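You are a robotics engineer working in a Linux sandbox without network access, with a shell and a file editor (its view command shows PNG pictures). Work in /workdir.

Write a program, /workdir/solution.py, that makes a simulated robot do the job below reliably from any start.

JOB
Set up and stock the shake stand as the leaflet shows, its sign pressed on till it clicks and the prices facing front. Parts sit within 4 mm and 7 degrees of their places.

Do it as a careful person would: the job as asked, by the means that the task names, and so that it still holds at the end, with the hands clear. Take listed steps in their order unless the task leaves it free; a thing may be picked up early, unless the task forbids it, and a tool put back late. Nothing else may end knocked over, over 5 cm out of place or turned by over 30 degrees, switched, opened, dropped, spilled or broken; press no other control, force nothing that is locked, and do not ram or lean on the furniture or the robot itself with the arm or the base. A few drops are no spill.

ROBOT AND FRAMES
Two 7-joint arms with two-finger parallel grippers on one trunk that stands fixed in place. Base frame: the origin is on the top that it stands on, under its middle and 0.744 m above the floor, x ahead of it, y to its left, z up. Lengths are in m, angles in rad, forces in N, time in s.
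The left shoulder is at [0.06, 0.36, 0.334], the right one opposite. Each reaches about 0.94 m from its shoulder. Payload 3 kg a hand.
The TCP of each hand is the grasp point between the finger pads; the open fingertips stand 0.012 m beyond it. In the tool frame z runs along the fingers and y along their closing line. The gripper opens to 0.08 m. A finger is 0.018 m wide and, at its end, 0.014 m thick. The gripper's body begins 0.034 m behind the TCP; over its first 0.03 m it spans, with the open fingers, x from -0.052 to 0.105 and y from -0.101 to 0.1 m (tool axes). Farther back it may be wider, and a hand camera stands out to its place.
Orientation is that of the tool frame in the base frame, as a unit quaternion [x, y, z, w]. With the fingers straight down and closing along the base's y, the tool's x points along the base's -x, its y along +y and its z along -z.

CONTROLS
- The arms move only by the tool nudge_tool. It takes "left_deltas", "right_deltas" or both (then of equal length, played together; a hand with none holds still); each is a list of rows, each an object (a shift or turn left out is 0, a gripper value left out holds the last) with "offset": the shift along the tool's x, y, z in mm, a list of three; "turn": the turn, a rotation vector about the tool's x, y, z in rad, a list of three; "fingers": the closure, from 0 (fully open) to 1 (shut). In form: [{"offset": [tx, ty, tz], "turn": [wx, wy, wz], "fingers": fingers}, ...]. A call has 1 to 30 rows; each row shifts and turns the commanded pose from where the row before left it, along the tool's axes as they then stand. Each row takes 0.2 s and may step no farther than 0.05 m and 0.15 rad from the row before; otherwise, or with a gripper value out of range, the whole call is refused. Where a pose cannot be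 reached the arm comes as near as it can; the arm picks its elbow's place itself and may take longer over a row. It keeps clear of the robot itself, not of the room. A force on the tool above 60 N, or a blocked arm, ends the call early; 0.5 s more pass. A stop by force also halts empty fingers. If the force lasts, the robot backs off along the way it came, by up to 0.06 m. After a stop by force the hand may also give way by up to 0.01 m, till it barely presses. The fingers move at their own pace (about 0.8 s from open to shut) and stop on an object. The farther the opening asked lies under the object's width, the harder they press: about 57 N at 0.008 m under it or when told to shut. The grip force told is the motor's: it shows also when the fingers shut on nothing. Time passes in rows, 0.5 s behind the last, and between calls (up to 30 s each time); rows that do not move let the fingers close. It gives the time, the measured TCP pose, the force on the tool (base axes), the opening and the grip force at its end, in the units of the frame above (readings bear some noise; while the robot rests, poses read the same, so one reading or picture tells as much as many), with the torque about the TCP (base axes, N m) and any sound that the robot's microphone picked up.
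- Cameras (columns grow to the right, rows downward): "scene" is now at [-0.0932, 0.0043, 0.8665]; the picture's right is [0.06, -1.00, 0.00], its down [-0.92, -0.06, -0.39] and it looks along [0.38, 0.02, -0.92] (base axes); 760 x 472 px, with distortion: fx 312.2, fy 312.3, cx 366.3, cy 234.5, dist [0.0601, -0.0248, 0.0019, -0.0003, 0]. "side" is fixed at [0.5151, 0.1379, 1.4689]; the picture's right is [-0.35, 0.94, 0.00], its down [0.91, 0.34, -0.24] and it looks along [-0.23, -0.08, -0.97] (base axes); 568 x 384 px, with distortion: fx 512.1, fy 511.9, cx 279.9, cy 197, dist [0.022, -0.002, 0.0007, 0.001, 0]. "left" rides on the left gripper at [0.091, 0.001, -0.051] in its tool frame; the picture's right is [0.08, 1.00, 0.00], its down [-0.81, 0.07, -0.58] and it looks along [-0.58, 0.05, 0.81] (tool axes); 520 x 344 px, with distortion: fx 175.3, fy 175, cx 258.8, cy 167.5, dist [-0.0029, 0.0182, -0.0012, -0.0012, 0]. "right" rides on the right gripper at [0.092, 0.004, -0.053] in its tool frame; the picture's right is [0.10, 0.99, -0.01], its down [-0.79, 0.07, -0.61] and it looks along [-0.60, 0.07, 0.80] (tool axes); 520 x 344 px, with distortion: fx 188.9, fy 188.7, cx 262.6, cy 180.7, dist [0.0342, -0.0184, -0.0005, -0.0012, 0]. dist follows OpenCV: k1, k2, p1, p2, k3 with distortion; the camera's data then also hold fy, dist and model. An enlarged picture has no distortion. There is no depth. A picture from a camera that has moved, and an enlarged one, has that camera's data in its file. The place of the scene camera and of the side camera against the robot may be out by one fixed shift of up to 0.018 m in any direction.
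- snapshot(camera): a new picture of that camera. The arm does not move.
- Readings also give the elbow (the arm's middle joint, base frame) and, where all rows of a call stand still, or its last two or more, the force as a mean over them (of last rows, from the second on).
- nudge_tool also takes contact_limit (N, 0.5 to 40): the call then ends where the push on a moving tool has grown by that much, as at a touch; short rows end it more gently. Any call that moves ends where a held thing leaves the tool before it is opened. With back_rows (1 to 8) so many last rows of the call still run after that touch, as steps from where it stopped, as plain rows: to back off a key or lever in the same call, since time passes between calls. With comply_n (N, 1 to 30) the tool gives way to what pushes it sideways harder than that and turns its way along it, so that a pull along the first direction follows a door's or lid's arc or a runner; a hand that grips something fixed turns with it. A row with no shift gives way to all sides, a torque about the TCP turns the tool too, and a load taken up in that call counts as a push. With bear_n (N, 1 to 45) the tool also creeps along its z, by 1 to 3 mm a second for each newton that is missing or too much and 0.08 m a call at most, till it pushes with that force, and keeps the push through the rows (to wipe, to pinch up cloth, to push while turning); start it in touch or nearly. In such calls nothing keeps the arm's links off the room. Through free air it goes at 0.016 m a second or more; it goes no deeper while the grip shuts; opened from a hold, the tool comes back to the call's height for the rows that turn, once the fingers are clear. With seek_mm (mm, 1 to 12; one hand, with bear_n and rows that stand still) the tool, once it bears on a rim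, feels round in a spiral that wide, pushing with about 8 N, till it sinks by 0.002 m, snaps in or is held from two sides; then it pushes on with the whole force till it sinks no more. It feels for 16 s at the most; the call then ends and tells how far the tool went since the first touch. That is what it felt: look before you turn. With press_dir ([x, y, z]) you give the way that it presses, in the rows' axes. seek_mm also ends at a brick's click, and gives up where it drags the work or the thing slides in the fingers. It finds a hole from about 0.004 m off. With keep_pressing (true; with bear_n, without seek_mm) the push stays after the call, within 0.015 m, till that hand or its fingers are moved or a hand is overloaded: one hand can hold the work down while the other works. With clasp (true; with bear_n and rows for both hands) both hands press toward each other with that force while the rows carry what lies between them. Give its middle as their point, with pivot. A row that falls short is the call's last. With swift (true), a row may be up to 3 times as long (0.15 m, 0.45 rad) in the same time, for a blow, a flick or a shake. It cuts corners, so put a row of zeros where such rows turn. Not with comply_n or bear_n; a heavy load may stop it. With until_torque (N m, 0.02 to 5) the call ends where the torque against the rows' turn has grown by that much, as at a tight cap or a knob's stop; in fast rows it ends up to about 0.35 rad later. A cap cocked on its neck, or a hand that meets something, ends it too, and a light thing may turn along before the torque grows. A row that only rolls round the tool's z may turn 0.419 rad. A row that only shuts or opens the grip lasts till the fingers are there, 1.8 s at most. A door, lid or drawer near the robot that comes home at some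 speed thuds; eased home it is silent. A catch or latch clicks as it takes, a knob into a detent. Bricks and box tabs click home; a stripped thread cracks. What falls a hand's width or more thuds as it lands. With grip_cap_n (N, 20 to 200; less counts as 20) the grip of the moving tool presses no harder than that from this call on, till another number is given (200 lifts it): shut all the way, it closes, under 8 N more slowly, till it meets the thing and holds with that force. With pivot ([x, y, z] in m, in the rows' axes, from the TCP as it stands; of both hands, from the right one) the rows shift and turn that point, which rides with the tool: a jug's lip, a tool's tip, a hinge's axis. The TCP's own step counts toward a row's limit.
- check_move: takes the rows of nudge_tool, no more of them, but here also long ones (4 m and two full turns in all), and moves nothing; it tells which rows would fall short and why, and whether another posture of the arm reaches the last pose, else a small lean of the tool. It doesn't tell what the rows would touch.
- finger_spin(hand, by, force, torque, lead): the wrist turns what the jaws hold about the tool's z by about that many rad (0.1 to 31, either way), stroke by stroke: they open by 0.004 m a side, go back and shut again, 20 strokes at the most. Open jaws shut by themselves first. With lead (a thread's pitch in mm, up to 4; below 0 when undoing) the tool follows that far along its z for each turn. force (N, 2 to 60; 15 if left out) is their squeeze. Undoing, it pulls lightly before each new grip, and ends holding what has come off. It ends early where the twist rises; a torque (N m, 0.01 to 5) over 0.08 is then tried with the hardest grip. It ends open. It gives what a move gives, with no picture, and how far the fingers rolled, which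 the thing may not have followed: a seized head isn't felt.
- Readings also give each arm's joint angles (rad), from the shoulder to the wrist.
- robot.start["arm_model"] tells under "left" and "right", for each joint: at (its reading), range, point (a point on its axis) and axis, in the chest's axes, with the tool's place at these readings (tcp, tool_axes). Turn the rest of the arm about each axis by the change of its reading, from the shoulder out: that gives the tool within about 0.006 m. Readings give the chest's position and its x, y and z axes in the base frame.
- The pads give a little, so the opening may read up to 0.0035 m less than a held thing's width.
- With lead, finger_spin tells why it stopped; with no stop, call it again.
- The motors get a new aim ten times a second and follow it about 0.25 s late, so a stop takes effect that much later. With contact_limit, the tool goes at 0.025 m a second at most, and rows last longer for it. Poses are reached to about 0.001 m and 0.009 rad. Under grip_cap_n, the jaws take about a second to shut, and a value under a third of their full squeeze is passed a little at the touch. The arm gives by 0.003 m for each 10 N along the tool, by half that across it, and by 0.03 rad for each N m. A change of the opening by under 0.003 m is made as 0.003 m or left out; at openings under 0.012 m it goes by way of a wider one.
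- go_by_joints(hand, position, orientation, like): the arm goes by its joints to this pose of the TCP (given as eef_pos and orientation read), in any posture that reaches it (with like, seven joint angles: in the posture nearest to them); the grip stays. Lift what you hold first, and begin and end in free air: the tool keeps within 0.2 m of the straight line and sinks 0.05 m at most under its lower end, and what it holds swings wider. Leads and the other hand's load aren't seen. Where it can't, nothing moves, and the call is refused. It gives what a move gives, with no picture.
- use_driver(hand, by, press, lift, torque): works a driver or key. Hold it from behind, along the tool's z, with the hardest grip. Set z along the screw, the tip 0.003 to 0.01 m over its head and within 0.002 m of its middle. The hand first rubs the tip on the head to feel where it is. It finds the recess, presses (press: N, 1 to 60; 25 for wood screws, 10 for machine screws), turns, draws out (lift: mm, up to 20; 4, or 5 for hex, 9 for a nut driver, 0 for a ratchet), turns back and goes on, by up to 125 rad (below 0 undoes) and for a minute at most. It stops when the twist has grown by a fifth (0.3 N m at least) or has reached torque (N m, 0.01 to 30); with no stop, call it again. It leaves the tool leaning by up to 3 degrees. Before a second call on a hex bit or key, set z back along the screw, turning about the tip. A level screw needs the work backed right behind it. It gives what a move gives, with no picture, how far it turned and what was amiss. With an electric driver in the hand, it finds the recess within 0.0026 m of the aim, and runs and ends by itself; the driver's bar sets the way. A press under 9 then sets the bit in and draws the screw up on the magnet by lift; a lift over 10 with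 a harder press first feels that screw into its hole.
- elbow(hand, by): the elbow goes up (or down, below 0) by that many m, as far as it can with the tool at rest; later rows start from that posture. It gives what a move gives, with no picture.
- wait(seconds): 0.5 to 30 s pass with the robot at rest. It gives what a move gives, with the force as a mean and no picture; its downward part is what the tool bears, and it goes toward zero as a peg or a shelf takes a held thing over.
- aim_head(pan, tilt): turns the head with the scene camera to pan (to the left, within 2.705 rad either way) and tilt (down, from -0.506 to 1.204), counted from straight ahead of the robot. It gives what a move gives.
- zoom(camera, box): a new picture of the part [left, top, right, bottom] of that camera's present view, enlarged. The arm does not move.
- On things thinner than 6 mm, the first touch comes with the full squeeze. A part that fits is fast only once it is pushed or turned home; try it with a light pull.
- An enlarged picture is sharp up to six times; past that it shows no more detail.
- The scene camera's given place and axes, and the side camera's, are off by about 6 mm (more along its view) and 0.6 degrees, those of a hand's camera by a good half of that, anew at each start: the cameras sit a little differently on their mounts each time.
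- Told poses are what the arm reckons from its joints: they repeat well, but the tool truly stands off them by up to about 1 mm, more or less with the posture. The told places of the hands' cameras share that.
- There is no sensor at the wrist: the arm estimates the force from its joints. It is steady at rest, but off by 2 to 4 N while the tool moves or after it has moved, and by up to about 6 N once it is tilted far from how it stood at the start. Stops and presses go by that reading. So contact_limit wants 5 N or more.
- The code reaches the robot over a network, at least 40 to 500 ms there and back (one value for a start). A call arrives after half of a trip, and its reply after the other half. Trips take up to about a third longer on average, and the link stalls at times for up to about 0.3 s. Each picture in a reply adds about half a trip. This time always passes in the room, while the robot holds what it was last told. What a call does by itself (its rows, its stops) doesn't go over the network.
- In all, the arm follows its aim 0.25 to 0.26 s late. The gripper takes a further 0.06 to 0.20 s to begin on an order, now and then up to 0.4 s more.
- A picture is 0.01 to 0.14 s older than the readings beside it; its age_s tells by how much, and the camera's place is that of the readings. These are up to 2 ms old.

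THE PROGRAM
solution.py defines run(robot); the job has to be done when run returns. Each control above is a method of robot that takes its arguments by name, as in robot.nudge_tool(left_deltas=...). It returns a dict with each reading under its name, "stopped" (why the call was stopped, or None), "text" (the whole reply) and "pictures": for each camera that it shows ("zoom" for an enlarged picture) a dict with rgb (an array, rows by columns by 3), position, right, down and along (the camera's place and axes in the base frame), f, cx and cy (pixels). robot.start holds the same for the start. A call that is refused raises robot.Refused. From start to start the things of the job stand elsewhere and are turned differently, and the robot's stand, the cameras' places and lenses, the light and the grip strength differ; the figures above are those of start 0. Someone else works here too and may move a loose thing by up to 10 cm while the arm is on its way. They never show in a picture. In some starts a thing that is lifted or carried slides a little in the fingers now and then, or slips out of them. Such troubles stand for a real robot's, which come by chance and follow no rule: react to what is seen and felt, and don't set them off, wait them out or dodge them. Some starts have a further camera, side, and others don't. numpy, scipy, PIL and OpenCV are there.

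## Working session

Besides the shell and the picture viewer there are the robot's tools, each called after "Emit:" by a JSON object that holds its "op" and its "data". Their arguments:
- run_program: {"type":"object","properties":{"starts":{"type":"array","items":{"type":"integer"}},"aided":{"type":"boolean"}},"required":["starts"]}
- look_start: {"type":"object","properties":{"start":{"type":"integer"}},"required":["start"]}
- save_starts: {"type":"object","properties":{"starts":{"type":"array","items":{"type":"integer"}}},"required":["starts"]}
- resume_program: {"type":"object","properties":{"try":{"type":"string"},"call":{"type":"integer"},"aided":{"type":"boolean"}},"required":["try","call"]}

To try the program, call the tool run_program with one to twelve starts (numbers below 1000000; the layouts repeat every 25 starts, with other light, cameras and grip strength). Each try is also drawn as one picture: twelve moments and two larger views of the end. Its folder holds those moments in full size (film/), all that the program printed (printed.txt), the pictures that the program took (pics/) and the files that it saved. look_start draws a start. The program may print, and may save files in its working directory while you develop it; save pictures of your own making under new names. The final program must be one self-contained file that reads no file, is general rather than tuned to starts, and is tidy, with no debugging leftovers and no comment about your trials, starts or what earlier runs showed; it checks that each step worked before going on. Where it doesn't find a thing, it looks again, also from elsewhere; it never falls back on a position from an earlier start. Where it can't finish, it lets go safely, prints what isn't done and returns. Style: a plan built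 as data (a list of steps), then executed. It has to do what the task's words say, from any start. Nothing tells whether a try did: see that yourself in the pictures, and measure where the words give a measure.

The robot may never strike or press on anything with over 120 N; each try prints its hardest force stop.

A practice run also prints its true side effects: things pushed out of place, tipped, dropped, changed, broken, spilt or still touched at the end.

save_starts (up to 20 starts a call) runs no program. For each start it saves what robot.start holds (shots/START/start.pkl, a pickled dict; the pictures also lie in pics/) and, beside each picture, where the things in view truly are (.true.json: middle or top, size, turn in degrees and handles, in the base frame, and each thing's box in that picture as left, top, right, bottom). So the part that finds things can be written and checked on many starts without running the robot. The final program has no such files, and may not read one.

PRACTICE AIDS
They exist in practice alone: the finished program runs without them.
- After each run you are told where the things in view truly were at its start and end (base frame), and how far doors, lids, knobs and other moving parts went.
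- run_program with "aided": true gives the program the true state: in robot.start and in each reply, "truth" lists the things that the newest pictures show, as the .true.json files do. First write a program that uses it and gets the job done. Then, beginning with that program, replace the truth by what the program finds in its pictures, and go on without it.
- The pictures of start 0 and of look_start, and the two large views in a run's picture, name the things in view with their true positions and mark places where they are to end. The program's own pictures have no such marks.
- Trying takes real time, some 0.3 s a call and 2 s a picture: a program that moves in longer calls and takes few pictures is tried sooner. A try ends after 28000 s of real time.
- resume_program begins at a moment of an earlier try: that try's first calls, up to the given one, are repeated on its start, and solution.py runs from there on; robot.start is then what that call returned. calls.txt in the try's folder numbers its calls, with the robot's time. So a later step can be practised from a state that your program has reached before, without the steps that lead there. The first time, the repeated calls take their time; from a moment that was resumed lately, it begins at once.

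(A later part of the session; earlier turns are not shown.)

```bash
cd /workdir && cat src/40_views.py src/45_things.py src/47_fit.py
```

```text
# ---------------------------------------------------------------------------
# Pictures, and edges in them
# ---------------------------------------------------------------------------

class View:
    """A picture with its camera. The mount is the camera's true pose against the told one."""

    def __init__(self, camera, picture, mount, covers=()):
        self.camera, self.rgb, self.covers = camera, picture["rgb"], list(covers)
        self.told = shift(*picture["position"])
        axes = np.array([picture["right"], picture["down"], picture["along"]]).T
        self.told[:3, :3] = Rotation.from_matrix(axes).as_matrix()
        self.pose = self.told @ mount
        self.focal = np.array([picture["f"], picture.get("fy", picture["f"])])
        self.centre = np.array([picture["cx"], picture["cy"]])
        self.lens = np.array(picture.get("dist", np.zeros(5)), float)
        self.size = np.array(self.rgb.shape[1::-1])
        self.image = self.rgb.astype(np.float32)

    @cached_property
    def grain(self):
        """The contrast that the picture shows where there is no edge."""
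        slopes = ndimage.gaussian_filter(self.image, (2.5, 0.8, 0), order=(0, 1, 0))
        return 0.1 + np.percentile(np.sqrt((slopes ** 2).mean(axis=2)), 40)

    @property
    def eye(self):
        return self.pose[:3, 3]

    def pixels(self, local):
        """Pixels of points given in the camera's frame."""
        x, y = (local[..., k] / np.maximum(local[..., 2], 1e-3) for k in (0, 1))
        k1, k2, p1, p2, _ = self.lens
        square = np.minimum(x * x + y * y, ((self.size / 1.8 / self.focal) ** 2).sum())
        radial = 1 + k1 * square + k2 * square ** 2
        bent = (x * radial + 2 * p1 * x * y + p2 * (square + 2 * x * x),
                y * radial + 2 * p2 * x * y + p1 * (square + 2 * y * y))
        return np.stack(bent, axis=-1) * self.focal + self.centre

    def project(self, points):
        return self.pixels(apply(inverse(self.pose), points))

    def rays(self, pixels):
        matrix = np.array([[self.focal[0], 0, self.centre[0]], [0, self.focal[1], self.centre[1]], [0, 0, 1]])
        flat = cv2.undistortPoints(np.array(pixels, float).reshape(-1, 1, 2), matrix, self.lens)[:, 0]
        return np.c_[flat, np.ones(len(flat))] @ self.pose[:3, :3].T

    def frames(self, points, border=2):
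        """Which points fall within the picture."""
        local = apply(inverse(self.pose), points)
        pixels = self.pixels(local)
        return (local[..., 2] > 0.01) & ((pixels >= border) & (pixels <= self.size - 1 - border)).all(axis=-1)

    def shows(self, points, solids=(), depth=0.0):
        """Which points are within the picture and hidden neither by the robot nor by the solids."""
        return self.frames(points) & ~Obstacles([*self.covers, *solids]).hide(self.eye, points, depth)

    def sample(self, pixels, image=None):
        """Colours at an array of pixels with two or more axes before the last."""
        grid = pixels.reshape(len(pixels), -1, 2).astype(np.float32)
        colours = cv2.remap(self.image if image is None else image, grid, None, cv2.INTER_LINEAR,
                            borderMode=cv2.BORDER_REPLICATE)
        return colours.reshape(pixels.shape[:-1] + colours.shape[2:])

    def colours(self, points):
        return self.sample(self.project(points))


PIECE = 7.0


def outline(*corners, closed=False, piece=PIECE):
    """Cuts a polyline (mm) into short pieces, each given by its two ends (m)."""
    corners = np.array(corners + corners[:1] if closed else corners, float)
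    pieces = []
    for a, b in zip(corners, corners[1:]):
        stops = np.linspace(a, b, max(1, round(np.linalg.norm(b - a) / piece)) + 1)
        pieces += zip(stops, stops[1:])
    return np.array(pieces) * MM


def rectangle(xs, ys, z, piece=PIECE):
    corners = (xs[0], ys[0], z), (xs[1], ys[0], z), (xs[1], ys[1], z), (xs[0], ys[1], z)
    return outline(*corners, closed=True, piece=piece)


class EdgeScan:
    """The contrast in a view across pieces of edge, in steps up to a reach (m) to both sides."""

    def __init__(self, view, pieces, reach):
        ends = view.project(pieces)
        along = ends[:, 1] - ends[:, 0]
        across = unit(along[:, ::-1] * [1, -1])
        pixel = apply(inverse(view.pose), pieces.mean(axis=1))[:, 2] / view.focal[0]
        self.step = np.maximum(pixel, 0.2 * MM)
        stride = (self.step / pixel)[:, None]
        self.middles, self.normals = view.project(pieces.mean(axis=1)), across / stride
        self.span = int(np.ceil(reach / self.step.min())) + 3
        steps = np.arange(-self.span, self.span + 1)
        grid = (self.middles[:, None, None] + steps[:, None, None] * (across * stride)[:, None, None]
                + np.linspace(-0.42, 0.42, 9)[:, None] * along[:, None, None])
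        profile = view.sample(grid).mean(axis=2)
        self.slopes = ndimage.gaussian_filter1d(profile, 0.8, axis=1, order=1, mode="nearest")
        self.contrast = np.sqrt((self.slopes ** 2).mean(axis=2))
        self.contrast[~((grid[:, :, 4] >= 1) & (grid[:, :, 4] <= view.size - 2)).all(axis=2)] = 0
        before, here, after = self.contrast[:, :-2], self.contrast[:, 1:-1], self.contrast[:, 2:]
        peak = (here > before) & (here >= after) & (here > 2.5 * view.grain) & (before > 0) & (after > 0)
        self.offsets = steps[1:-1] + 0.5 * peak * (before - after) / np.minimum(before - 2 * here + after, -1e-6)
        self.strength = peak * here ** 2 / (here ** 2 + (5 * view.grain) ** 2)

    def nearest(self, offsets, width):
        """For each piece, the likeliest edge near its offset (steps), and that edge's weight."""
        away = np.abs(self.offsets - offsets[:, None]) / np.maximum(width / self.step, 0.5)[:, None]
        best = np.arange(len(away)), (self.strength * np.exp(-0.5 * away ** 2)).argmax(axis=1)
        return self.offsets[best], self.strength[best] * (away[best] < 2.5)

    def score(self, offsets, width):
        """How well the pieces lie on edges when they are displaced by offsets (tries, pieces)."""
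        blur = max(width / np.median(self.step), 0.8)
        steps = np.arange(-int(3 * blur), int(3 * blur) + 1)
        ridge = ndimage.grey_dilation(self.strength, structure=-0.25 * (steps[None] / blur) ** 2)
        columns = np.clip(np.rint(offsets).astype(int) + self.span - 1, 0, ridge.shape[1] - 1)
        return ridge[np.arange(len(ridge)), columns].sum(axis=-1)


# ---------------------------------------------------------------------------
# The things of the job, in mm at their nominal size. Each has its origin in
# the middle of its underside, its width along x and its front toward -y.
# ---------------------------------------------------------------------------

FLOOR = 14.4
LANES = (-60.0, 0.0, 60.0)
ROWS = {"back": 30.6, "front": -23.4}
PANEL_SLOT = 71.55
TICKET_SLOT = -71.3
TRAY_MIDDLE = 3.6
CLIP_DEPTH = 12.0
RACK_FLOOR = 6.0
HALF_TURN = turn(z=np.pi)

# The leaflet's sheet (x to the right, y up the page), its drawing from above, and the caps in that.
SHEET = shift(0, -0.0975, 0.006) @ turn(x=np.radians(60))
DRAWING = ((60, 142), (11, 79.5))
DRAWN_LANES = (75.5, 100.7, 126)
DRAWN_ROWS = {"back": 56.5, "front": 35}


@dataclass
class Shape:
    solids: list
    edges: np.ndarray
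    height: float
    turns: int = 1
    flanks: tuple = ()

    def symmetries(self):
        return [turn(z=2 * np.pi * k / self.turns) for k in range(self.turns)]

    def edges_seen_from(self, eye):
        """The edges, with the outlines of round flanks as an eye in the shape's frame sees them."""
        edges = [self.edges]
        for (radius, low, high), side in itertools.product(self.flanks, (-1, 1)):
            angle = np.arctan2(eye[1], eye[0]) + side * np.arccos(min(1.0, radius * MM / np.hypot(*eye[:2])))
            foot = radius * np.cos(angle), radius * np.sin(angle)
            edges.append(outline((*foot, low), (*foot, high)))
        return np.concatenate(edges)


def plate_edges(x, y, low, high, corner=0.0):
    """The edges of an upright plate of half width x and half thickness y, with rounded top corners."""
    arc = [(x - corner * (1 - np.cos(a)), high - corner * (1 - np.sin(a)))
           for a in np.linspace(0, np.pi / 2, 5 if corner else 1)]
    rim = [(x, low), *arc, *[(-u, v) for u, v in arc[::-1]], (-x, low)]
    edges = [outline(*[(u, side, v) for u, v in rim], closed=True) for side in (-y, y)]
    edges += [outline((u, -0.8 * y, v), (u, 0.8 * y, v), piece=y / 2) for u, v in rim if v == low or not corner]
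    return np.concatenate(edges)


def ring(radius, z):
    angles = np.linspace(0, 2 * np.pi, 28, endpoint=False)
    return outline(*[(radius * np.cos(a), radius * np.sin(a), z) for a in angles], closed=True)


def base_edges():
    edges = [outline((-93.9, -50.5, 48), (-93.9, 78.6, 48), (93.9, 78.6, 48), (93.9, -50.5, 48)),
             outline((-88.7, -50.5, 48), (-88.7, 57.7, 48), (88.7, 57.7, 48), (88.7, -50.5, 48)),
             outline((-93.9, -61.3, 26), (-93.9, -80.3, 26), (93.9, -80.3, 26), (93.9, -61.3, 26)),
             rectangle((-93.9, 93.9), (-61.3, -50.5), 40), rectangle((-88.7, 88.7), (-50.5, 57.7), FLOOR)]
    edges += [outline((x, 78.6, FLOOR), (x, 78.6, 48)) for x in (-93.9, 93.9)]
    edges += [rectangle((x - 25.1, x + 25.1), (-75.3, -67.3), 26) for x in LANES]
    return np.concatenate(edges)


def rack_edges():
    edges = [rectangle((-150, 150), (-72, 72), z) for z in (0, 18)]
    return np.concatenate(edges + [outline((x, y, 0), (x, y, 18)) for x in (-150, 150) for y in (-72, 72)])


SHAPES = {
    "base": Shape([box((-100, 100), (-83, 83), (0, FLOOR)), box((-93.9, 93.9), (57.7, 78.6), (0, 48)),
                   box((-93.9, 93.9), (-61.3, -50.5), (0, 40)), box((-93.9, 93.9), (-80.3, -60), (0, 26)),
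                   box((-93.9, -88.7), (-50.5, 70), (0, 48)), box((88.7, 93.9), (-50.5, 70), (0, 48))],
                  base_edges(), 48),
    "rack": Shape([box((-150, 150), (-72, 72), (0, 18))], rack_edges(), 18, 2),
    "panel": Shape([box((-88, 88), (-1.5, 1.5), (0, 150))], plate_edges(88, 1.5, 0, 150), 150, 2),
    "sign": Shape([box((-92, 92), (-5, 5), (0, 15)), box((-92, 92), (-2, 2), (0, 58))],
                  np.concatenate([plate_edges(92, 2, 15, 58), plate_edges(92, 5, 0, 15)]), 58, 2),
    "divider": Shape([box((-60, 60), (-1.5, 1.5), (0, 58))], plate_edges(60, 1.5, 0, 58, 13), 58, 2),
    "ticket": Shape([box((-23, 23), (-2, 2), (0, 42))], plate_edges(23, 2, 0, 42), 42),
    "bottle": Shape([drum(25, (0, 90)), drum(21, (0, 100)), drum(17, (0, 124))], ring(17, 124), 124, 12,
                    flanks=((25, 8, 80), (17, 109, 123))),
    "leaflet": Shape([box((-210, 210), (0, 297), (-150, -0.5)).placed(SHEET)],
                     apply(SHEET, np.concatenate([rectangle((-210, 210), (0, 297), 0, 20), rectangle(*DRAWING, 0)])),
                     265),
}


@dataclass
class Spot:
    """A place on a support or on the table. The way out (mm) has its first corner just over the place's mouth."""
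    offset: np.ndarray
    support: object = None
    way_out: tuple = ((0, 0, 15),)

    @property
    def pose(self):
        return self.support.pose @ self.offset if self.support else self.offset

    @property
    def corners(self):
        return apply(turn(z=yaw_of(self.support.pose) if self.support else 0), self.way_out) * MM


@dataclass(eq=False)
class Thing:
    kind: str
    pose: np.ndarray
    spot: Spot = None
    origin: Spot = None
    flavour: int = None

    @property
    def shape(self):
        return SHAPES[self.kind]

    def solids(self, scale, pose=None):
        return [solid.placed(self.pose if pose is None else pose, scale) for solid in self.shape.solids]


# ---------------------------------------------------------------------------
# Fitting shapes to the edges in pictures
# ---------------------------------------------------------------------------

def spread(x=0.0, y=0.0, z=0.0, lean=0.0, roll=0.0, yaw=0.0, size=0.0):
    """How unsure a thing's pose is along its own axes (mm, degrees), and its size (a share)."""
    return np.array([x * MM, y * MM, z * MM, *np.radians([lean, roll, yaw]), size])


def moved(pose, scale, change):
    """The matrix that takes a shape's points into the room after a change of its pose and size."""
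    return pose @ small_motion(change) @ np.diag([scale * (1 + change[6])] * 3 + [1])


class Match:
    """The pieces of a shape's edges that a view shows, paired with edges in the picture."""

    def __init__(self, view, shape, placing, solids, reach):
        self.view = view
        scale = np.linalg.norm(placing[:3, 0])
        pieces = shape.edges_seen_from(apply(np.linalg.inv(placing), view.eye))
        own = [solid.placed(placing @ np.diag([1 / scale] * 3 + [1]), scale) for solid in shape.solids]
        ends = apply(placing, pieces)
        lengths = np.linalg.norm(np.diff(view.project(ends), axis=1)[:, 0], axis=1)
        shown = view.shows(ends.mean(axis=1), own + list(solids), 0.0003) & (lengths > 0.6)
        self.points = pieces[shown].mean(axis=1)
        self.scan = EdgeScan(view, ends[shown], reach) if shown.sum() >= 6 else None
        self.found = self.weights = None

    def offsets(self, placing, camera=None):
        """How far the pieces lie across their scanned places, in steps, for another placing."""
        camera = self.view.pose if camera is None else camera
        pixels = self.view.pixels(apply(inverse(camera) @ placing, self.points))
        return ((pixels - self.scan.middles) * self.scan.normals).sum(axis=1)

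    def slopes(self, pose, scale, spreads, change):
        """By how many steps each piece moves when the pose changes by each of its spreads."""
        now = self.offsets(moved(pose, scale, change))
        return np.array([self.offsets(moved(pose, scale, change + 0.1 * step)) - now for step in np.diag(spreads)]) / 0.1

    def pair(self, placing, width):
        self.found, self.weights = self.scan.nearest(self.offsets(placing), width)

    def misses(self, placing, camera=None):
        """The weighted distances of the pieces from their paired edges."""
        blur = np.maximum(0.3 * MM / self.scan.step, 0.5)
        return (self.offsets(placing, camera) - self.found) * self.weights / blur


def solve(misses, spreads, start=None):
    """The values, each within about its spread of zero, that make the misses least; outliers count little."""
    free = np.flatnonzero(spreads)
    values = np.zeros(len(spreads)) if start is None else start.copy()
    for _ in range(3):
        now = misses(values)
        slopes = np.array([(misses(values + step) - now) / 1e-3 for step in 1e-3 * np.diag(spreads)[free]]).T
        step = np.zeros(len(free))
        for softness in (9.0, 3.0, 1.0, 1.0):
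            weighted = slopes.T / (1 + (now + slopes @ step) ** 2 / softness)
            step = -np.linalg.solve(weighted @ slopes + np.eye(len(free)),
                                    weighted @ now + values[free] / spreads[free])
        values[free] += step * spreads[free]
    return values


def search(matches, pose, scale, spreads):
    """The change of pose, within about three spreads, that lays most of the shape on edges."""
    slopes = [match.slopes(pose, scale, spreads, np.zeros(7)) for match in matches]
    travel = np.concatenate([s * match.scan.step for match, s in zip(matches, slopes)], axis=1)
    sways, ways = np.linalg.eigh(travel @ travel.T / travel.shape[1])
    sways = np.sqrt(np.maximum(sways, 1e-14))
    chance = np.random.default_rng(0)
    tries = np.zeros((1, 7))
    for sway in np.geomspace(1.4 * sways.max(), min(0.15 * MM, sways.max()), 7):
        kept, tries = tries, np.repeat(tries, 2400 // len(tries), axis=0)
        widths = np.minimum(sway / sways, 1.4) * chance.choice([0.3, 1.0], size=(len(tries), 7))
        tries = np.concatenate([kept, tries + (chance.normal(size=tries.shape) * widths) @ ways.T * (spreads > 0)])
        scores = sum(m.scan.score(tries @ s, max(0.3 * sway, 0.3 * MM)) for m, s in zip(matches, slopes))
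        tries = tries[np.argsort(0.2 * (tries ** 2).sum(axis=1) - scores)[:30]]
    return tries[0] * spreads


@dataclass
class Fit:
    """A fitted pose and size, with the share of the shape's shown edges that the pictures bear out.

    Firmness is that share among the edges that tell the place along the least certain axis.
    """
    pose: np.ndarray
    scale: float
    share: float = 0.0
    firmness: float = 0.0
    matches: tuple = ()


def fit(views, shape, pose, scale, spreads, solids=()):
    """Fits a shape to the views, starting from a pose that is unsure by the spreads."""
    def matched(change, reach):
        matches = [Match(view, shape, moved(pose, scale, change), solids, reach) for view in views]
        return [match for match in matches if match.scan]

    extent = np.abs(shape.edges).max()
    matches = matched(np.zeros(7), 0.002 + 3 * np.linalg.norm([*spreads[:3], *(0.7 * extent * spreads[3:])]))
    if not matches:
        return Fit(pose, scale)
    change = search(matches, pose, scale, spreads)
    matches = matched(change, 0.005)
    if not matches:
        return Fit(pose, scale)
    for width in (0.9 * MM, 0.5 * MM, 0.35 * MM):
        for match in matches:
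            match.pair(moved(pose, scale, change), width)
        change = solve(lambda c: np.concatenate([m.misses(moved(pose, scale, c)) for m in matches]),
                       spreads, change)
    borne_out = np.concatenate([match.weights for match in matches]) > 0.3
    telling = np.abs(np.concatenate([match.slopes(pose, scale, spreads, change) for match in matches], axis=1))[:3]
    firmness = min(row @ borne_out / row.sum() for row in telling if row.any())
    return Fit(pose @ small_motion(change), scale * (1 + change[6]), borne_out.mean(), firmness, matches)


def calibrate(matches, pose, scale, mounts):
    """From matches of the base seen from many sides: its pose, its size and the cameras' mounts."""
    cameras = sorted({match.view.camera for match in matches})

    def mount(values, camera):
        return mounts[camera] @ small_motion(values[7 + 6 * cameras.index(camera):])

    def misses(values):
        sags = values[7 + 6 * len(cameras):].reshape(-1, 3)
        return np.concatenate([m.misses(moved(pose, scale, values),
                                        shift(*sag) @ m.view.told @ mount(values, m.view.camera))
                               for m, sag in zip(matches, sags)])

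    spreads = np.concatenate([spread(20, 20, 15, 0, 0, 5, 0.08), *[spread(3, 3, 3, 0.4, 0.4, 0.4)[:6]] * len(cameras),
                              [0.15 * MM] * 3 * len(matches)])
    values = solve(misses, spreads, solve(lambda v: misses(v) / 8, spreads))
    return (pose @ small_motion(values), scale * (1 + values[6]),
            {**mounts, **{camera: mount(values, camera) for camera in cameras}})
```

```bash
cd /workdir && cat src/48_find.py src/50_rig.py src/60_motion.py
```

```text
# ---------------------------------------------------------------------------
# Finding things anywhere on the table by their tones
# ---------------------------------------------------------------------------

TONES = ("dark", "pale", "warm", "green")
WORK_AREA = np.array([(0.0, 0.72), (-0.85, 0.8)])


def grid(xs, ys, zs):
    return np.stack(np.meshgrid(xs, ys, zs, indexing="ij"), axis=-1).reshape(-1, 3)


def log_colour(view, points, solids=()):
    """The logarithm of the middle colour of those points that the view shows, or None."""
    points = points[view.shows(points, solids, 1.5 * MM)]
    return np.log(np.median(view.colours(points[:, None])[:, 0], axis=0) + 8) if len(points) else None


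def bare_table(view):
    return log_colour(view, grid(np.linspace(0.1, 0.5, 21), np.linspace(-0.45, 0.45, 45), [0.0]))


def tones(view, solids=()):
    """How dark, pale, warm and green each pixel is against the table; zero where the solids or the robot show."""
    red, green, blue = np.moveaxis(np.log(cv2.GaussianBlur(view.image, (0, 0), 0.8) + 8) - bare_table(view), 2, 0)
    layers = np.dstack([np.clip(-(red + green + blue) / 2.1, 0, 1), np.clip(blue / 0.25, -1, 1),
                        np.clip((red - np.minimum(green, blue)) / 0.35, -0.2, 1),
                        np.clip((green - np.maximum(red, blue)) / 0.15, 0, 1)])
    columns, rows = view.size // 4
    rays = view.rays(grid(np.arange(rows), np.arange(columns), [0])[:, 1::-1] * 4 + 1.5)
    rays /= np.maximum(-rays[:, 2:], 0.05)
    hidden = (Obstacles(view.covers).hide(view.eye, view.eye + rays * (view.eye[2] - 0.12))
              | Obstacles(solids).hide(view.eye, view.eye + rays * view.eye[2]))
    return np.float32(layers * cv2.resize(np.float32(~hidden).reshape(rows, columns), view.size.tolist())[..., None])


def marks(*groups):
    """Points and their weights for each tone, from groups of (tone, weight in all, pieces of outline)."""
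    return np.array([(*piece.mean(axis=0), *(weight / len(pieces) * (tone == name) for name in TONES))
                     for tone, weight, pieces in groups for piece in pieces])


def frame(x, y, z, piece=35):
    return rectangle((-x, x), (-y, y), z, piece)


MARKS = {
    "base": marks(("dark", 0.8, frame(90, 75, 28)), ("dark", 0.2, frame(45, 35, 20)),
                  ("dark", -1, frame(122, 108, 20))),
    "rack": marks(("warm", 0.8, frame(138, 62, 14)), ("warm", -0.8, frame(166, 90, 10)),
                  ("green", 0.3, frame(80, 2, 45))),
    "bottle": marks(("warm", 0.7, ring(9, 120)[::4]), ("warm", 0.3, outline((0, 0, 20), (0, 0, 55))),
                    ("warm", -0.7, ring(28, 124)[::2]), ("warm", -0.3, ring(45, 35)[::3])),
    "leaflet": marks(("pale", 0.4, apply(SHEET, rectangle((-198, 198), (8, 262), 0, 55))),
                     ("dark", -0.6, apply(SHEET, rectangle((-198, 198), (8, 262), 0, 55))),
                     ("pale", -0.3, apply(SHEET, rectangle((-225, 225), (-15, 312), 0, 55))),
                     ("dark", 0.4, apply(SHEET, rectangle((70, 132), (20, 70), 0, 25))),
                     ("dark", 0.1, apply(SHEET, rectangle((-120, -90), (25, 55), 0, 30))),
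                     ("dark", 0.2, apply(SHEET, rectangle((-180, -130), (200, 225), 0, 25)))),
}


def placings(values, height):
    """Matrices that stand a shape on the table, from rows of x, y, yaw and size."""
    x, y, yaw, size = values.T
    matrices = np.tile(np.eye(4), (len(values), 1, 1))
    matrices[:, :3, :3] = Rotation.from_rotvec(np.outer(yaw, UP)).as_matrix() * size[:, None, None]
    matrices[:, 0, 3], matrices[:, 1, 3], matrices[:, 2, 3] = x, y, height
    return matrices


def hunt(views, kind, height, scale, solids=(), count=1, area=WORK_AREA):
    """The likeliest places of upright things of a kind, clear of the solids: (likeness, pose, size), best first."""
    points, weights = MARKS[kind][:, :3], MARKS[kind][:, 3:]
    layers = [np.pad(tones(view, solids)[1:-1, 1:-1], ((1, 1), (1, 1), (0, 0))) for view in views]

    def likeness(values):
        placed = placings(values, height)
        return sum((view.sample(view.pixels(carried_points(inverse(view.pose) @ placed, points)), layer)
                    * weights).sum(axis=(1, 2)) for view, layer in zip(views, layers)) / len(views)

    reach = np.abs(points[:, :2]).max(axis=0).min()
    step, turning = reach / 5, SHAPES[kind].turns <= 2
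    values = grid(*(np.arange(*span, step) for span in area), np.arange(0, 2 * np.pi, 0.3) if turning else [0])
    values = np.c_[values, np.full(len(values), scale)]
    scores = np.concatenate([likeness(part) for part in np.array_split(values, len(values) // 2000 + 1)])
    chance, found = np.random.default_rng(0), []
    for _ in range(count):
        best = values[np.argsort(-scores)[:40]]
        for share in np.geomspace(1, 0.1, 5):
            tries = np.repeat(best, 20, axis=0)
            tries += chance.normal(size=tries.shape) * share * [step, step, 0.2 * turning, 0.03]
            tries[:, 3] = np.clip(tries[:, 3], 0.91 * scale, 1.09 * scale)
            best = tries[np.argsort(-likeness(tries))[:40]]
        x, y, yaw, size = best[0]
        found.append((likeness(best[:1])[0], shift(x, y, height) @ turn(z=yaw), size))
        scores[np.hypot(values[:, 0] - x, values[:, 1] - y) < 1.1 * reach] = -np.inf
    return sorted(found, key=lambda place: -place[0])


# ---------------------------------------------------------------------------
# The robot's controls
# ---------------------------------------------------------------------------

FULL_OPENING = 0.08


class Rig:
    """Calls the robot and keeps its latest readings."""

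    def __init__(self, robot):
        self.robot = robot
        self.readings = robot.start
        self.arms = {hand: Arm(hand, robot.start) for hand in HANDS}
        self.trunk = Obstacles(trunk_solids(self.arms.values()))
        self.feet = Obstacles(feet_solids(self.arms.values()))
        self.aims = {hand: self.pose(hand) for hand in HANDS}
        self.sounds = ""

    def call(self, control, **arguments):
        try:
            reply = getattr(self.robot, control)(**arguments)
        except self.robot.Refused as refusal:
            raise Trouble(f"{control} was refused: {refusal}") from refusal
        if "left_eef_pos" in reply:
            self.readings = reply
        self.sounds += str(reply.get("heard") or "")
        return reply

    def pose(self, hand):
        pose = shift(*self.readings[f"{hand}_eef_pos"])
        pose[:3, :3] = Rotation.from_quat(self.readings[f"{hand}_orientation"]).as_matrix()
        return pose

    def joints(self, hand):
        return np.array(self.readings[f"{hand}_joint angles"])

    def opening(self, hand):
        return self.readings[f"{hand}_opening"]

    def force(self, hand):
        return np.array(self.readings[f"{hand}_contact_force"])

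    @staticmethod
    def rows(start, poses, speed):
        """Rows that lead through the poses at about that speed."""
        rows = []
        for pose in poses:
            distance, angle = gap_between(start, pose)
            count = int(max(distance / (0.2 * speed), angle / 0.12)) + 1
            stages = [blend(start, pose, k / count) for k in range(count + 1)]
            for a, b in zip(stages, stages[1:]):
                step = inverse(a) @ b
                rows.append({"offset": (step[:3, 3] / MM).tolist(), "turn": rotation_vector(step).tolist()})
            start = pose
        return rows

    def nudge(self, hand, rows, **options):
        return self.call("nudge_tool", **{f"{hand}_deltas": rows}, **options)

    def glide(self, hand, *poses, speed=0.1, **options):
        """Moves the tool straight through the poses; tells whether nothing stopped it."""
        rows = self.rows(self.aims[hand], poses, speed) + [{}]
        for first in range(0, len(rows), 30):
            if self.nudge(hand, rows[first:first + 30], **options)["stopped"]:
                self.aims[hand] = self.pose(hand)
                return False
        return self.arrived(hand, poses[-1])

    def arrived(self, hand, aim):
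        distance, angle = gap_between(self.pose(hand), aim)
        there = distance < 0.004 and angle < 0.03
        self.aims[hand] = aim if there else self.pose(hand)
        return there

    def swing(self, hand, goal, halvings=3):
        """Moves straight by the joints, in legs that keep the tool near a straight line."""
        arm, start = self.arms[hand], self.joints(hand)
        track = arm.frames(np.linspace(start, goal, 13))[:, 7, :3, 3]
        bulge = np.linalg.norm(track - np.linspace(track[0], track[-1], 13), axis=1).max()
        if not halvings or (bulge < 0.15 and track[:, 2].min() > track[[0, -1], 2].min() - 0.035):
            pose = arm.tool(goal)
            try:
                reply = self.call("go_by_joints", hand=hand, position=pose[:3, 3].tolist(), like=goal.tolist(),
                                  orientation=Rotation.from_matrix(pose[:3, :3]).as_quat().tolist())
            except Trouble:
                if not halvings:
                    raise
            else:
                if not self.arrived(hand, pose) and reply["stopped"]:
                    raise Trouble(f"the {hand} arm was stopped: {reply['stopped']}")
                return
        self.swing(hand, (start + goal) / 2, halvings - 1)
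        self.swing(hand, goal, halvings - 1)

    def set_opening(self, hand, opening, **options):
        closure = float(np.clip(1 - opening / FULL_OPENING, 0, 1))
        self.nudge(hand, [{"fingers": closure}, {}], **options)


# ---------------------------------------------------------------------------
# Free space and paths
# ---------------------------------------------------------------------------

SELF_GAP = 0.012
FOLD_GAP = 0.032
LINK_GAP = 0.012
TRAVEL_GAP = 0.022
CRUISE = 0.14
JOINT_SLACK = 0.04
JOINT_WEIGHT = np.array([1.0, 1.0, 0.8, 0.8, 0.5, 0.5, 0.25])
LINK_RADII = LINK_BALLS[:, 4] * MM


def ball_gaps(points_a, radii_a, points_b, radii_b):
    """Least gap between two sets of balls, for each posture."""
    square = ((points_a ** 2).sum(-1)[..., :, None] + (points_b ** 2).sum(-1)[..., None, :]
              - 2 * points_a @ np.swapaxes(points_b, -1, -2))
    return (np.sqrt(np.maximum(square, 0)) - radii_a[:, None] - radii_b).min(axis=(-1, -2))


class Space:
    """The room that one arm has, with a given load, among given solids."""

    def __init__(self, rig, hand, solids, load=(), other_joints=None):
        self.arm = rig.arms[hand]
        self.things, self.trunk, self.feet = Obstacles(solids), rig.trunk, rig.feet
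        self.bare = np.concatenate([HAND_BALLS, FINGER_SWEEP])
        balls = np.concatenate([self.bare, *[np.pad(solid.points(), ((0, 0), (0, 1))) for solid in load]])
        self.points, self.radii = balls[:, :3], balls[:, 3]
        other = other_hand(hand)
        frames = rig.arms[other].frames(rig.joints(other) if other_joints is None else other_joints)
        other_balls = np.concatenate([HAND_BALLS[HAND_BALLS[:, 3] > 0.015], [[0, 0, -0.03, 0.06]]])
        self.other_points = np.concatenate([Arm.balls(frames)[0], apply(frames[0, 7], other_balls[:, :3])])
        self.other_radii = np.concatenate([LINK_RADII, other_balls[:, 3]])

    def hand_gap(self, poses):
        """Gap from the hand and its load to the things, for each tool pose."""
        points = carried_points(np.reshape(poses, (-1, 4, 4)), self.points)
        return (self.things.distance(points) - self.radii).min(axis=1)

    def finger_gap(self, poses, opening):
        """Gap from the bare hand, at that opening, to the things."""
        balls = np.concatenate([HAND_BALLS, finger_balls(opening)])
        return (self.things.distance(carried_points(poses, balls[:, :3])) - balls[:, 3]).min(axis=1)

    def hand_trunk_gap(self, poses):
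        points = carried_points(np.reshape(poses, (-1, 4, 4)), self.points)
        return (self.trunk.distance(points) - self.radii).min(axis=1)

    def link_gaps(self, frames):
        """Gaps from the links to the things, and from the arm to the rest of the robot."""
        links, hand = Arm.balls(frames), carried_points(frames[:, 7], self.points)
        number = LINK_BALLS[:, 0]
        moving, wrist, shoulder = number >= 3, number >= 5, number <= 2
        far_from_hand = (number <= 4) | ((number == 5) & (LINK_BALLS[:, 3] < -100))
        to_things = (self.things.distance(links[:, moving]) - LINK_RADII[moving]).min(axis=1)
        to_robot = np.minimum.reduce([
            (self.trunk.distance(links[:, moving]) - LINK_RADII[moving]).min(axis=1),
            ball_gaps(links[:, wrist], LINK_RADII[wrist], links[:, shoulder], LINK_RADII[shoulder]),
            ball_gaps(hand, self.radii, links[:, far_from_hand], LINK_RADII[far_from_hand]),
            ball_gaps(links, LINK_RADII, self.other_points, self.other_radii) - 0.015,
            ball_gaps(hand, self.radii, self.other_points, self.other_radii) - 0.015])
        return to_things, to_robot

    def fold_gap(self, frames):
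        """Gap from the forearm and the bare hand to the shoulder and the arms' feet."""
        links, number = Arm.balls(frames), LINK_BALLS[:, 0]
        points = np.concatenate([links[:, number >= 5], carried_points(frames[:, 7], self.bare[:, :3])], axis=1)
        radii = np.concatenate([LINK_RADII[number >= 5], self.bare[:, 3] + 0.01])
        return np.minimum(ball_gaps(points, radii, links[:, number <= 2], LINK_RADII[number <= 2]),
                          (self.feet.distance(points) - radii).min(axis=1))

    def travel_room(self, joints):
        """How much more room each posture has than free travel needs."""
        frames = self.arm.frames(joints)
        to_things, to_robot = self.link_gaps(frames)
        return np.minimum.reduce([np.minimum(to_things, self.hand_gap(frames[:, 7])) - TRAVEL_GAP,
                                  np.minimum(to_robot, self.hand_trunk_gap(frames[:, 7])) - SELF_GAP,
                                  self.fold_gap(frames) - FOLD_GAP])

    def best_posture(self, poses, near=None, travel=True):
        """The best way through a chain of close poses: its cost, and its posture at the last."""
        if self.hand_trunk_gap(poses).min() < SELF_GAP:
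            return np.inf, None
        joints = self.arm.postures(poses[0])
        joints = joints[self.arm.slack(joints) > JOINT_SLACK]
        joints = joints[np.unique(np.round(joints / 0.2), axis=0, return_index=True)[1]]
        strain = np.zeros(len(joints))
        for pose in poses:
            if len(joints):
                joints, reached = self.arm.follow(joints, pose)
                strain = np.maximum(strain, self.strain(joints))
                keep = reached & np.isfinite(strain)
                joints, strain = joints[keep], strain[keep]
        if travel and len(joints):
            keep = self.travel_room(joints) > -0.006
            joints, strain = joints[keep], strain[keep]
        if not len(joints):
            return np.inf, None
        cost = strain + 0.25 * joints[:, 2] ** 2 + 0.1 * joints[:, 0] ** 2 + 0.06 * joints[:, 4] ** 2
        if near is not None:
            cost = cost + 0.25 * np.linalg.norm((joints - near) * JOINT_WEIGHT, axis=1)
        return cost.min(), joints[np.argmin(cost)]

    def strain(self, joints):
        """A cost that grows as a posture nears an obstacle, a joint's end or a stretched arm."""
        to_things, to_robot = self.link_gaps(self.arm.frames(joints))
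        spare = np.array([(to_things - LINK_GAP) / 0.025, (to_robot - SELF_GAP) / 0.02,
                          (self.arm.slack(joints) - JOINT_SLACK) / 0.15, (joints[:, 3] - 0.75) / 0.4])
        return np.where(spare.min(axis=0) < 0, np.inf, 1.5 * (np.maximum(1 - spare, 0) ** 2).sum(axis=0))

    def passes(self, a, b, need):
        count = int(np.abs((b - a) * JOINT_WEIGHT).sum() / 0.05) + 2
        samples = np.linspace(a, b, count)
        return all(self.travel_room(part).min() >= need for part in (samples[::6], samples))

    def path(self, start, goal):
        """Postures that lead from start to goal by straight joint moves, or None."""
        need = min(0.0, self.travel_room(np.array([start, goal])).min() - 0.002)
        trees = [self.raised(end, need) for end in (start, goal)]
        for up, down in sorted(itertools.product(*trees), key=self.crossing_cost):
            if self.passes(up[-1], down[-1], need):
                return self.shortened(up, need) + self.shortened(down, need)[::-1]
        chance = np.random.default_rng(0)
        for attempt in range(1500):
            centre = start + (goal - start) * chance.random()
            aim = centre + chance.normal(size=7) * (0.4 + attempt / 700)
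            aim = np.clip(aim, self.arm.low + 0.15, self.arm.high - 0.15)
            if self.travel_room(aim)[0] < 0.01:
                continue
            grown = [self.grow(tree, aim, need) for tree in trees]
            if all(grown):
                return self.shortened(trees[0][-1] + trees[1][-1][-2::-1], need)
        return None

    def crossing_cost(self, routes):
        """Prefers to cross between two routes' ends above the height of the bottles, and no higher than that."""
        tools = self.arm.frames([route[-1] for route in routes])[:, 7]
        lowest = (carried_points(tools, self.points)[..., 2] - self.radii).min(axis=1)
        far = np.linalg.norm(tools[0, :2, 3] - tools[1, :2, 3]) > 0.05
        return sum(map(len, routes)) + 100 * far * np.maximum(CRUISE - lowest, 0).sum()

    def raised(self, joints, need):
        """Routes that lift the tool straight up from a posture."""
        routes = [[joints]]
        for _ in range(4):
            last = routes[-1][-1]
            (higher,), (reached,) = self.arm.follow(last, shift(z=0.06) @ self.arm.tool(last))
            if not reached or self.arm.slack(higher) < JOINT_SLACK or not self.passes(last, higher, need):
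                break
            routes.append(routes[-1] + [higher])
        return routes

    def grow(self, routes, aim, need):
        """Extends the nearest route toward the aim; tells whether it got there."""
        route = min(routes, key=lambda r: np.linalg.norm((r[-1] - aim) * JOINT_WEIGHT))
        for share in (1.0, 0.5, 0.2):
            end = route[-1] + (aim - route[-1]) * share
            if self.passes(route[-1], end, need):
                routes.append(route + [end])
                return share == 1.0
        return False

    def shortened(self, route, need):
        short, at = [route[0]], 0
        while at < len(route) - 1:
            at = next(k for k in range(len(route) - 1, at, -1)
                      if k == at + 1 or self.passes(route[at], route[k], need))
            short.append(route[at])
        return short


def other_hand(hand):
    return HANDS[1 - HANDS.index(hand)]
```

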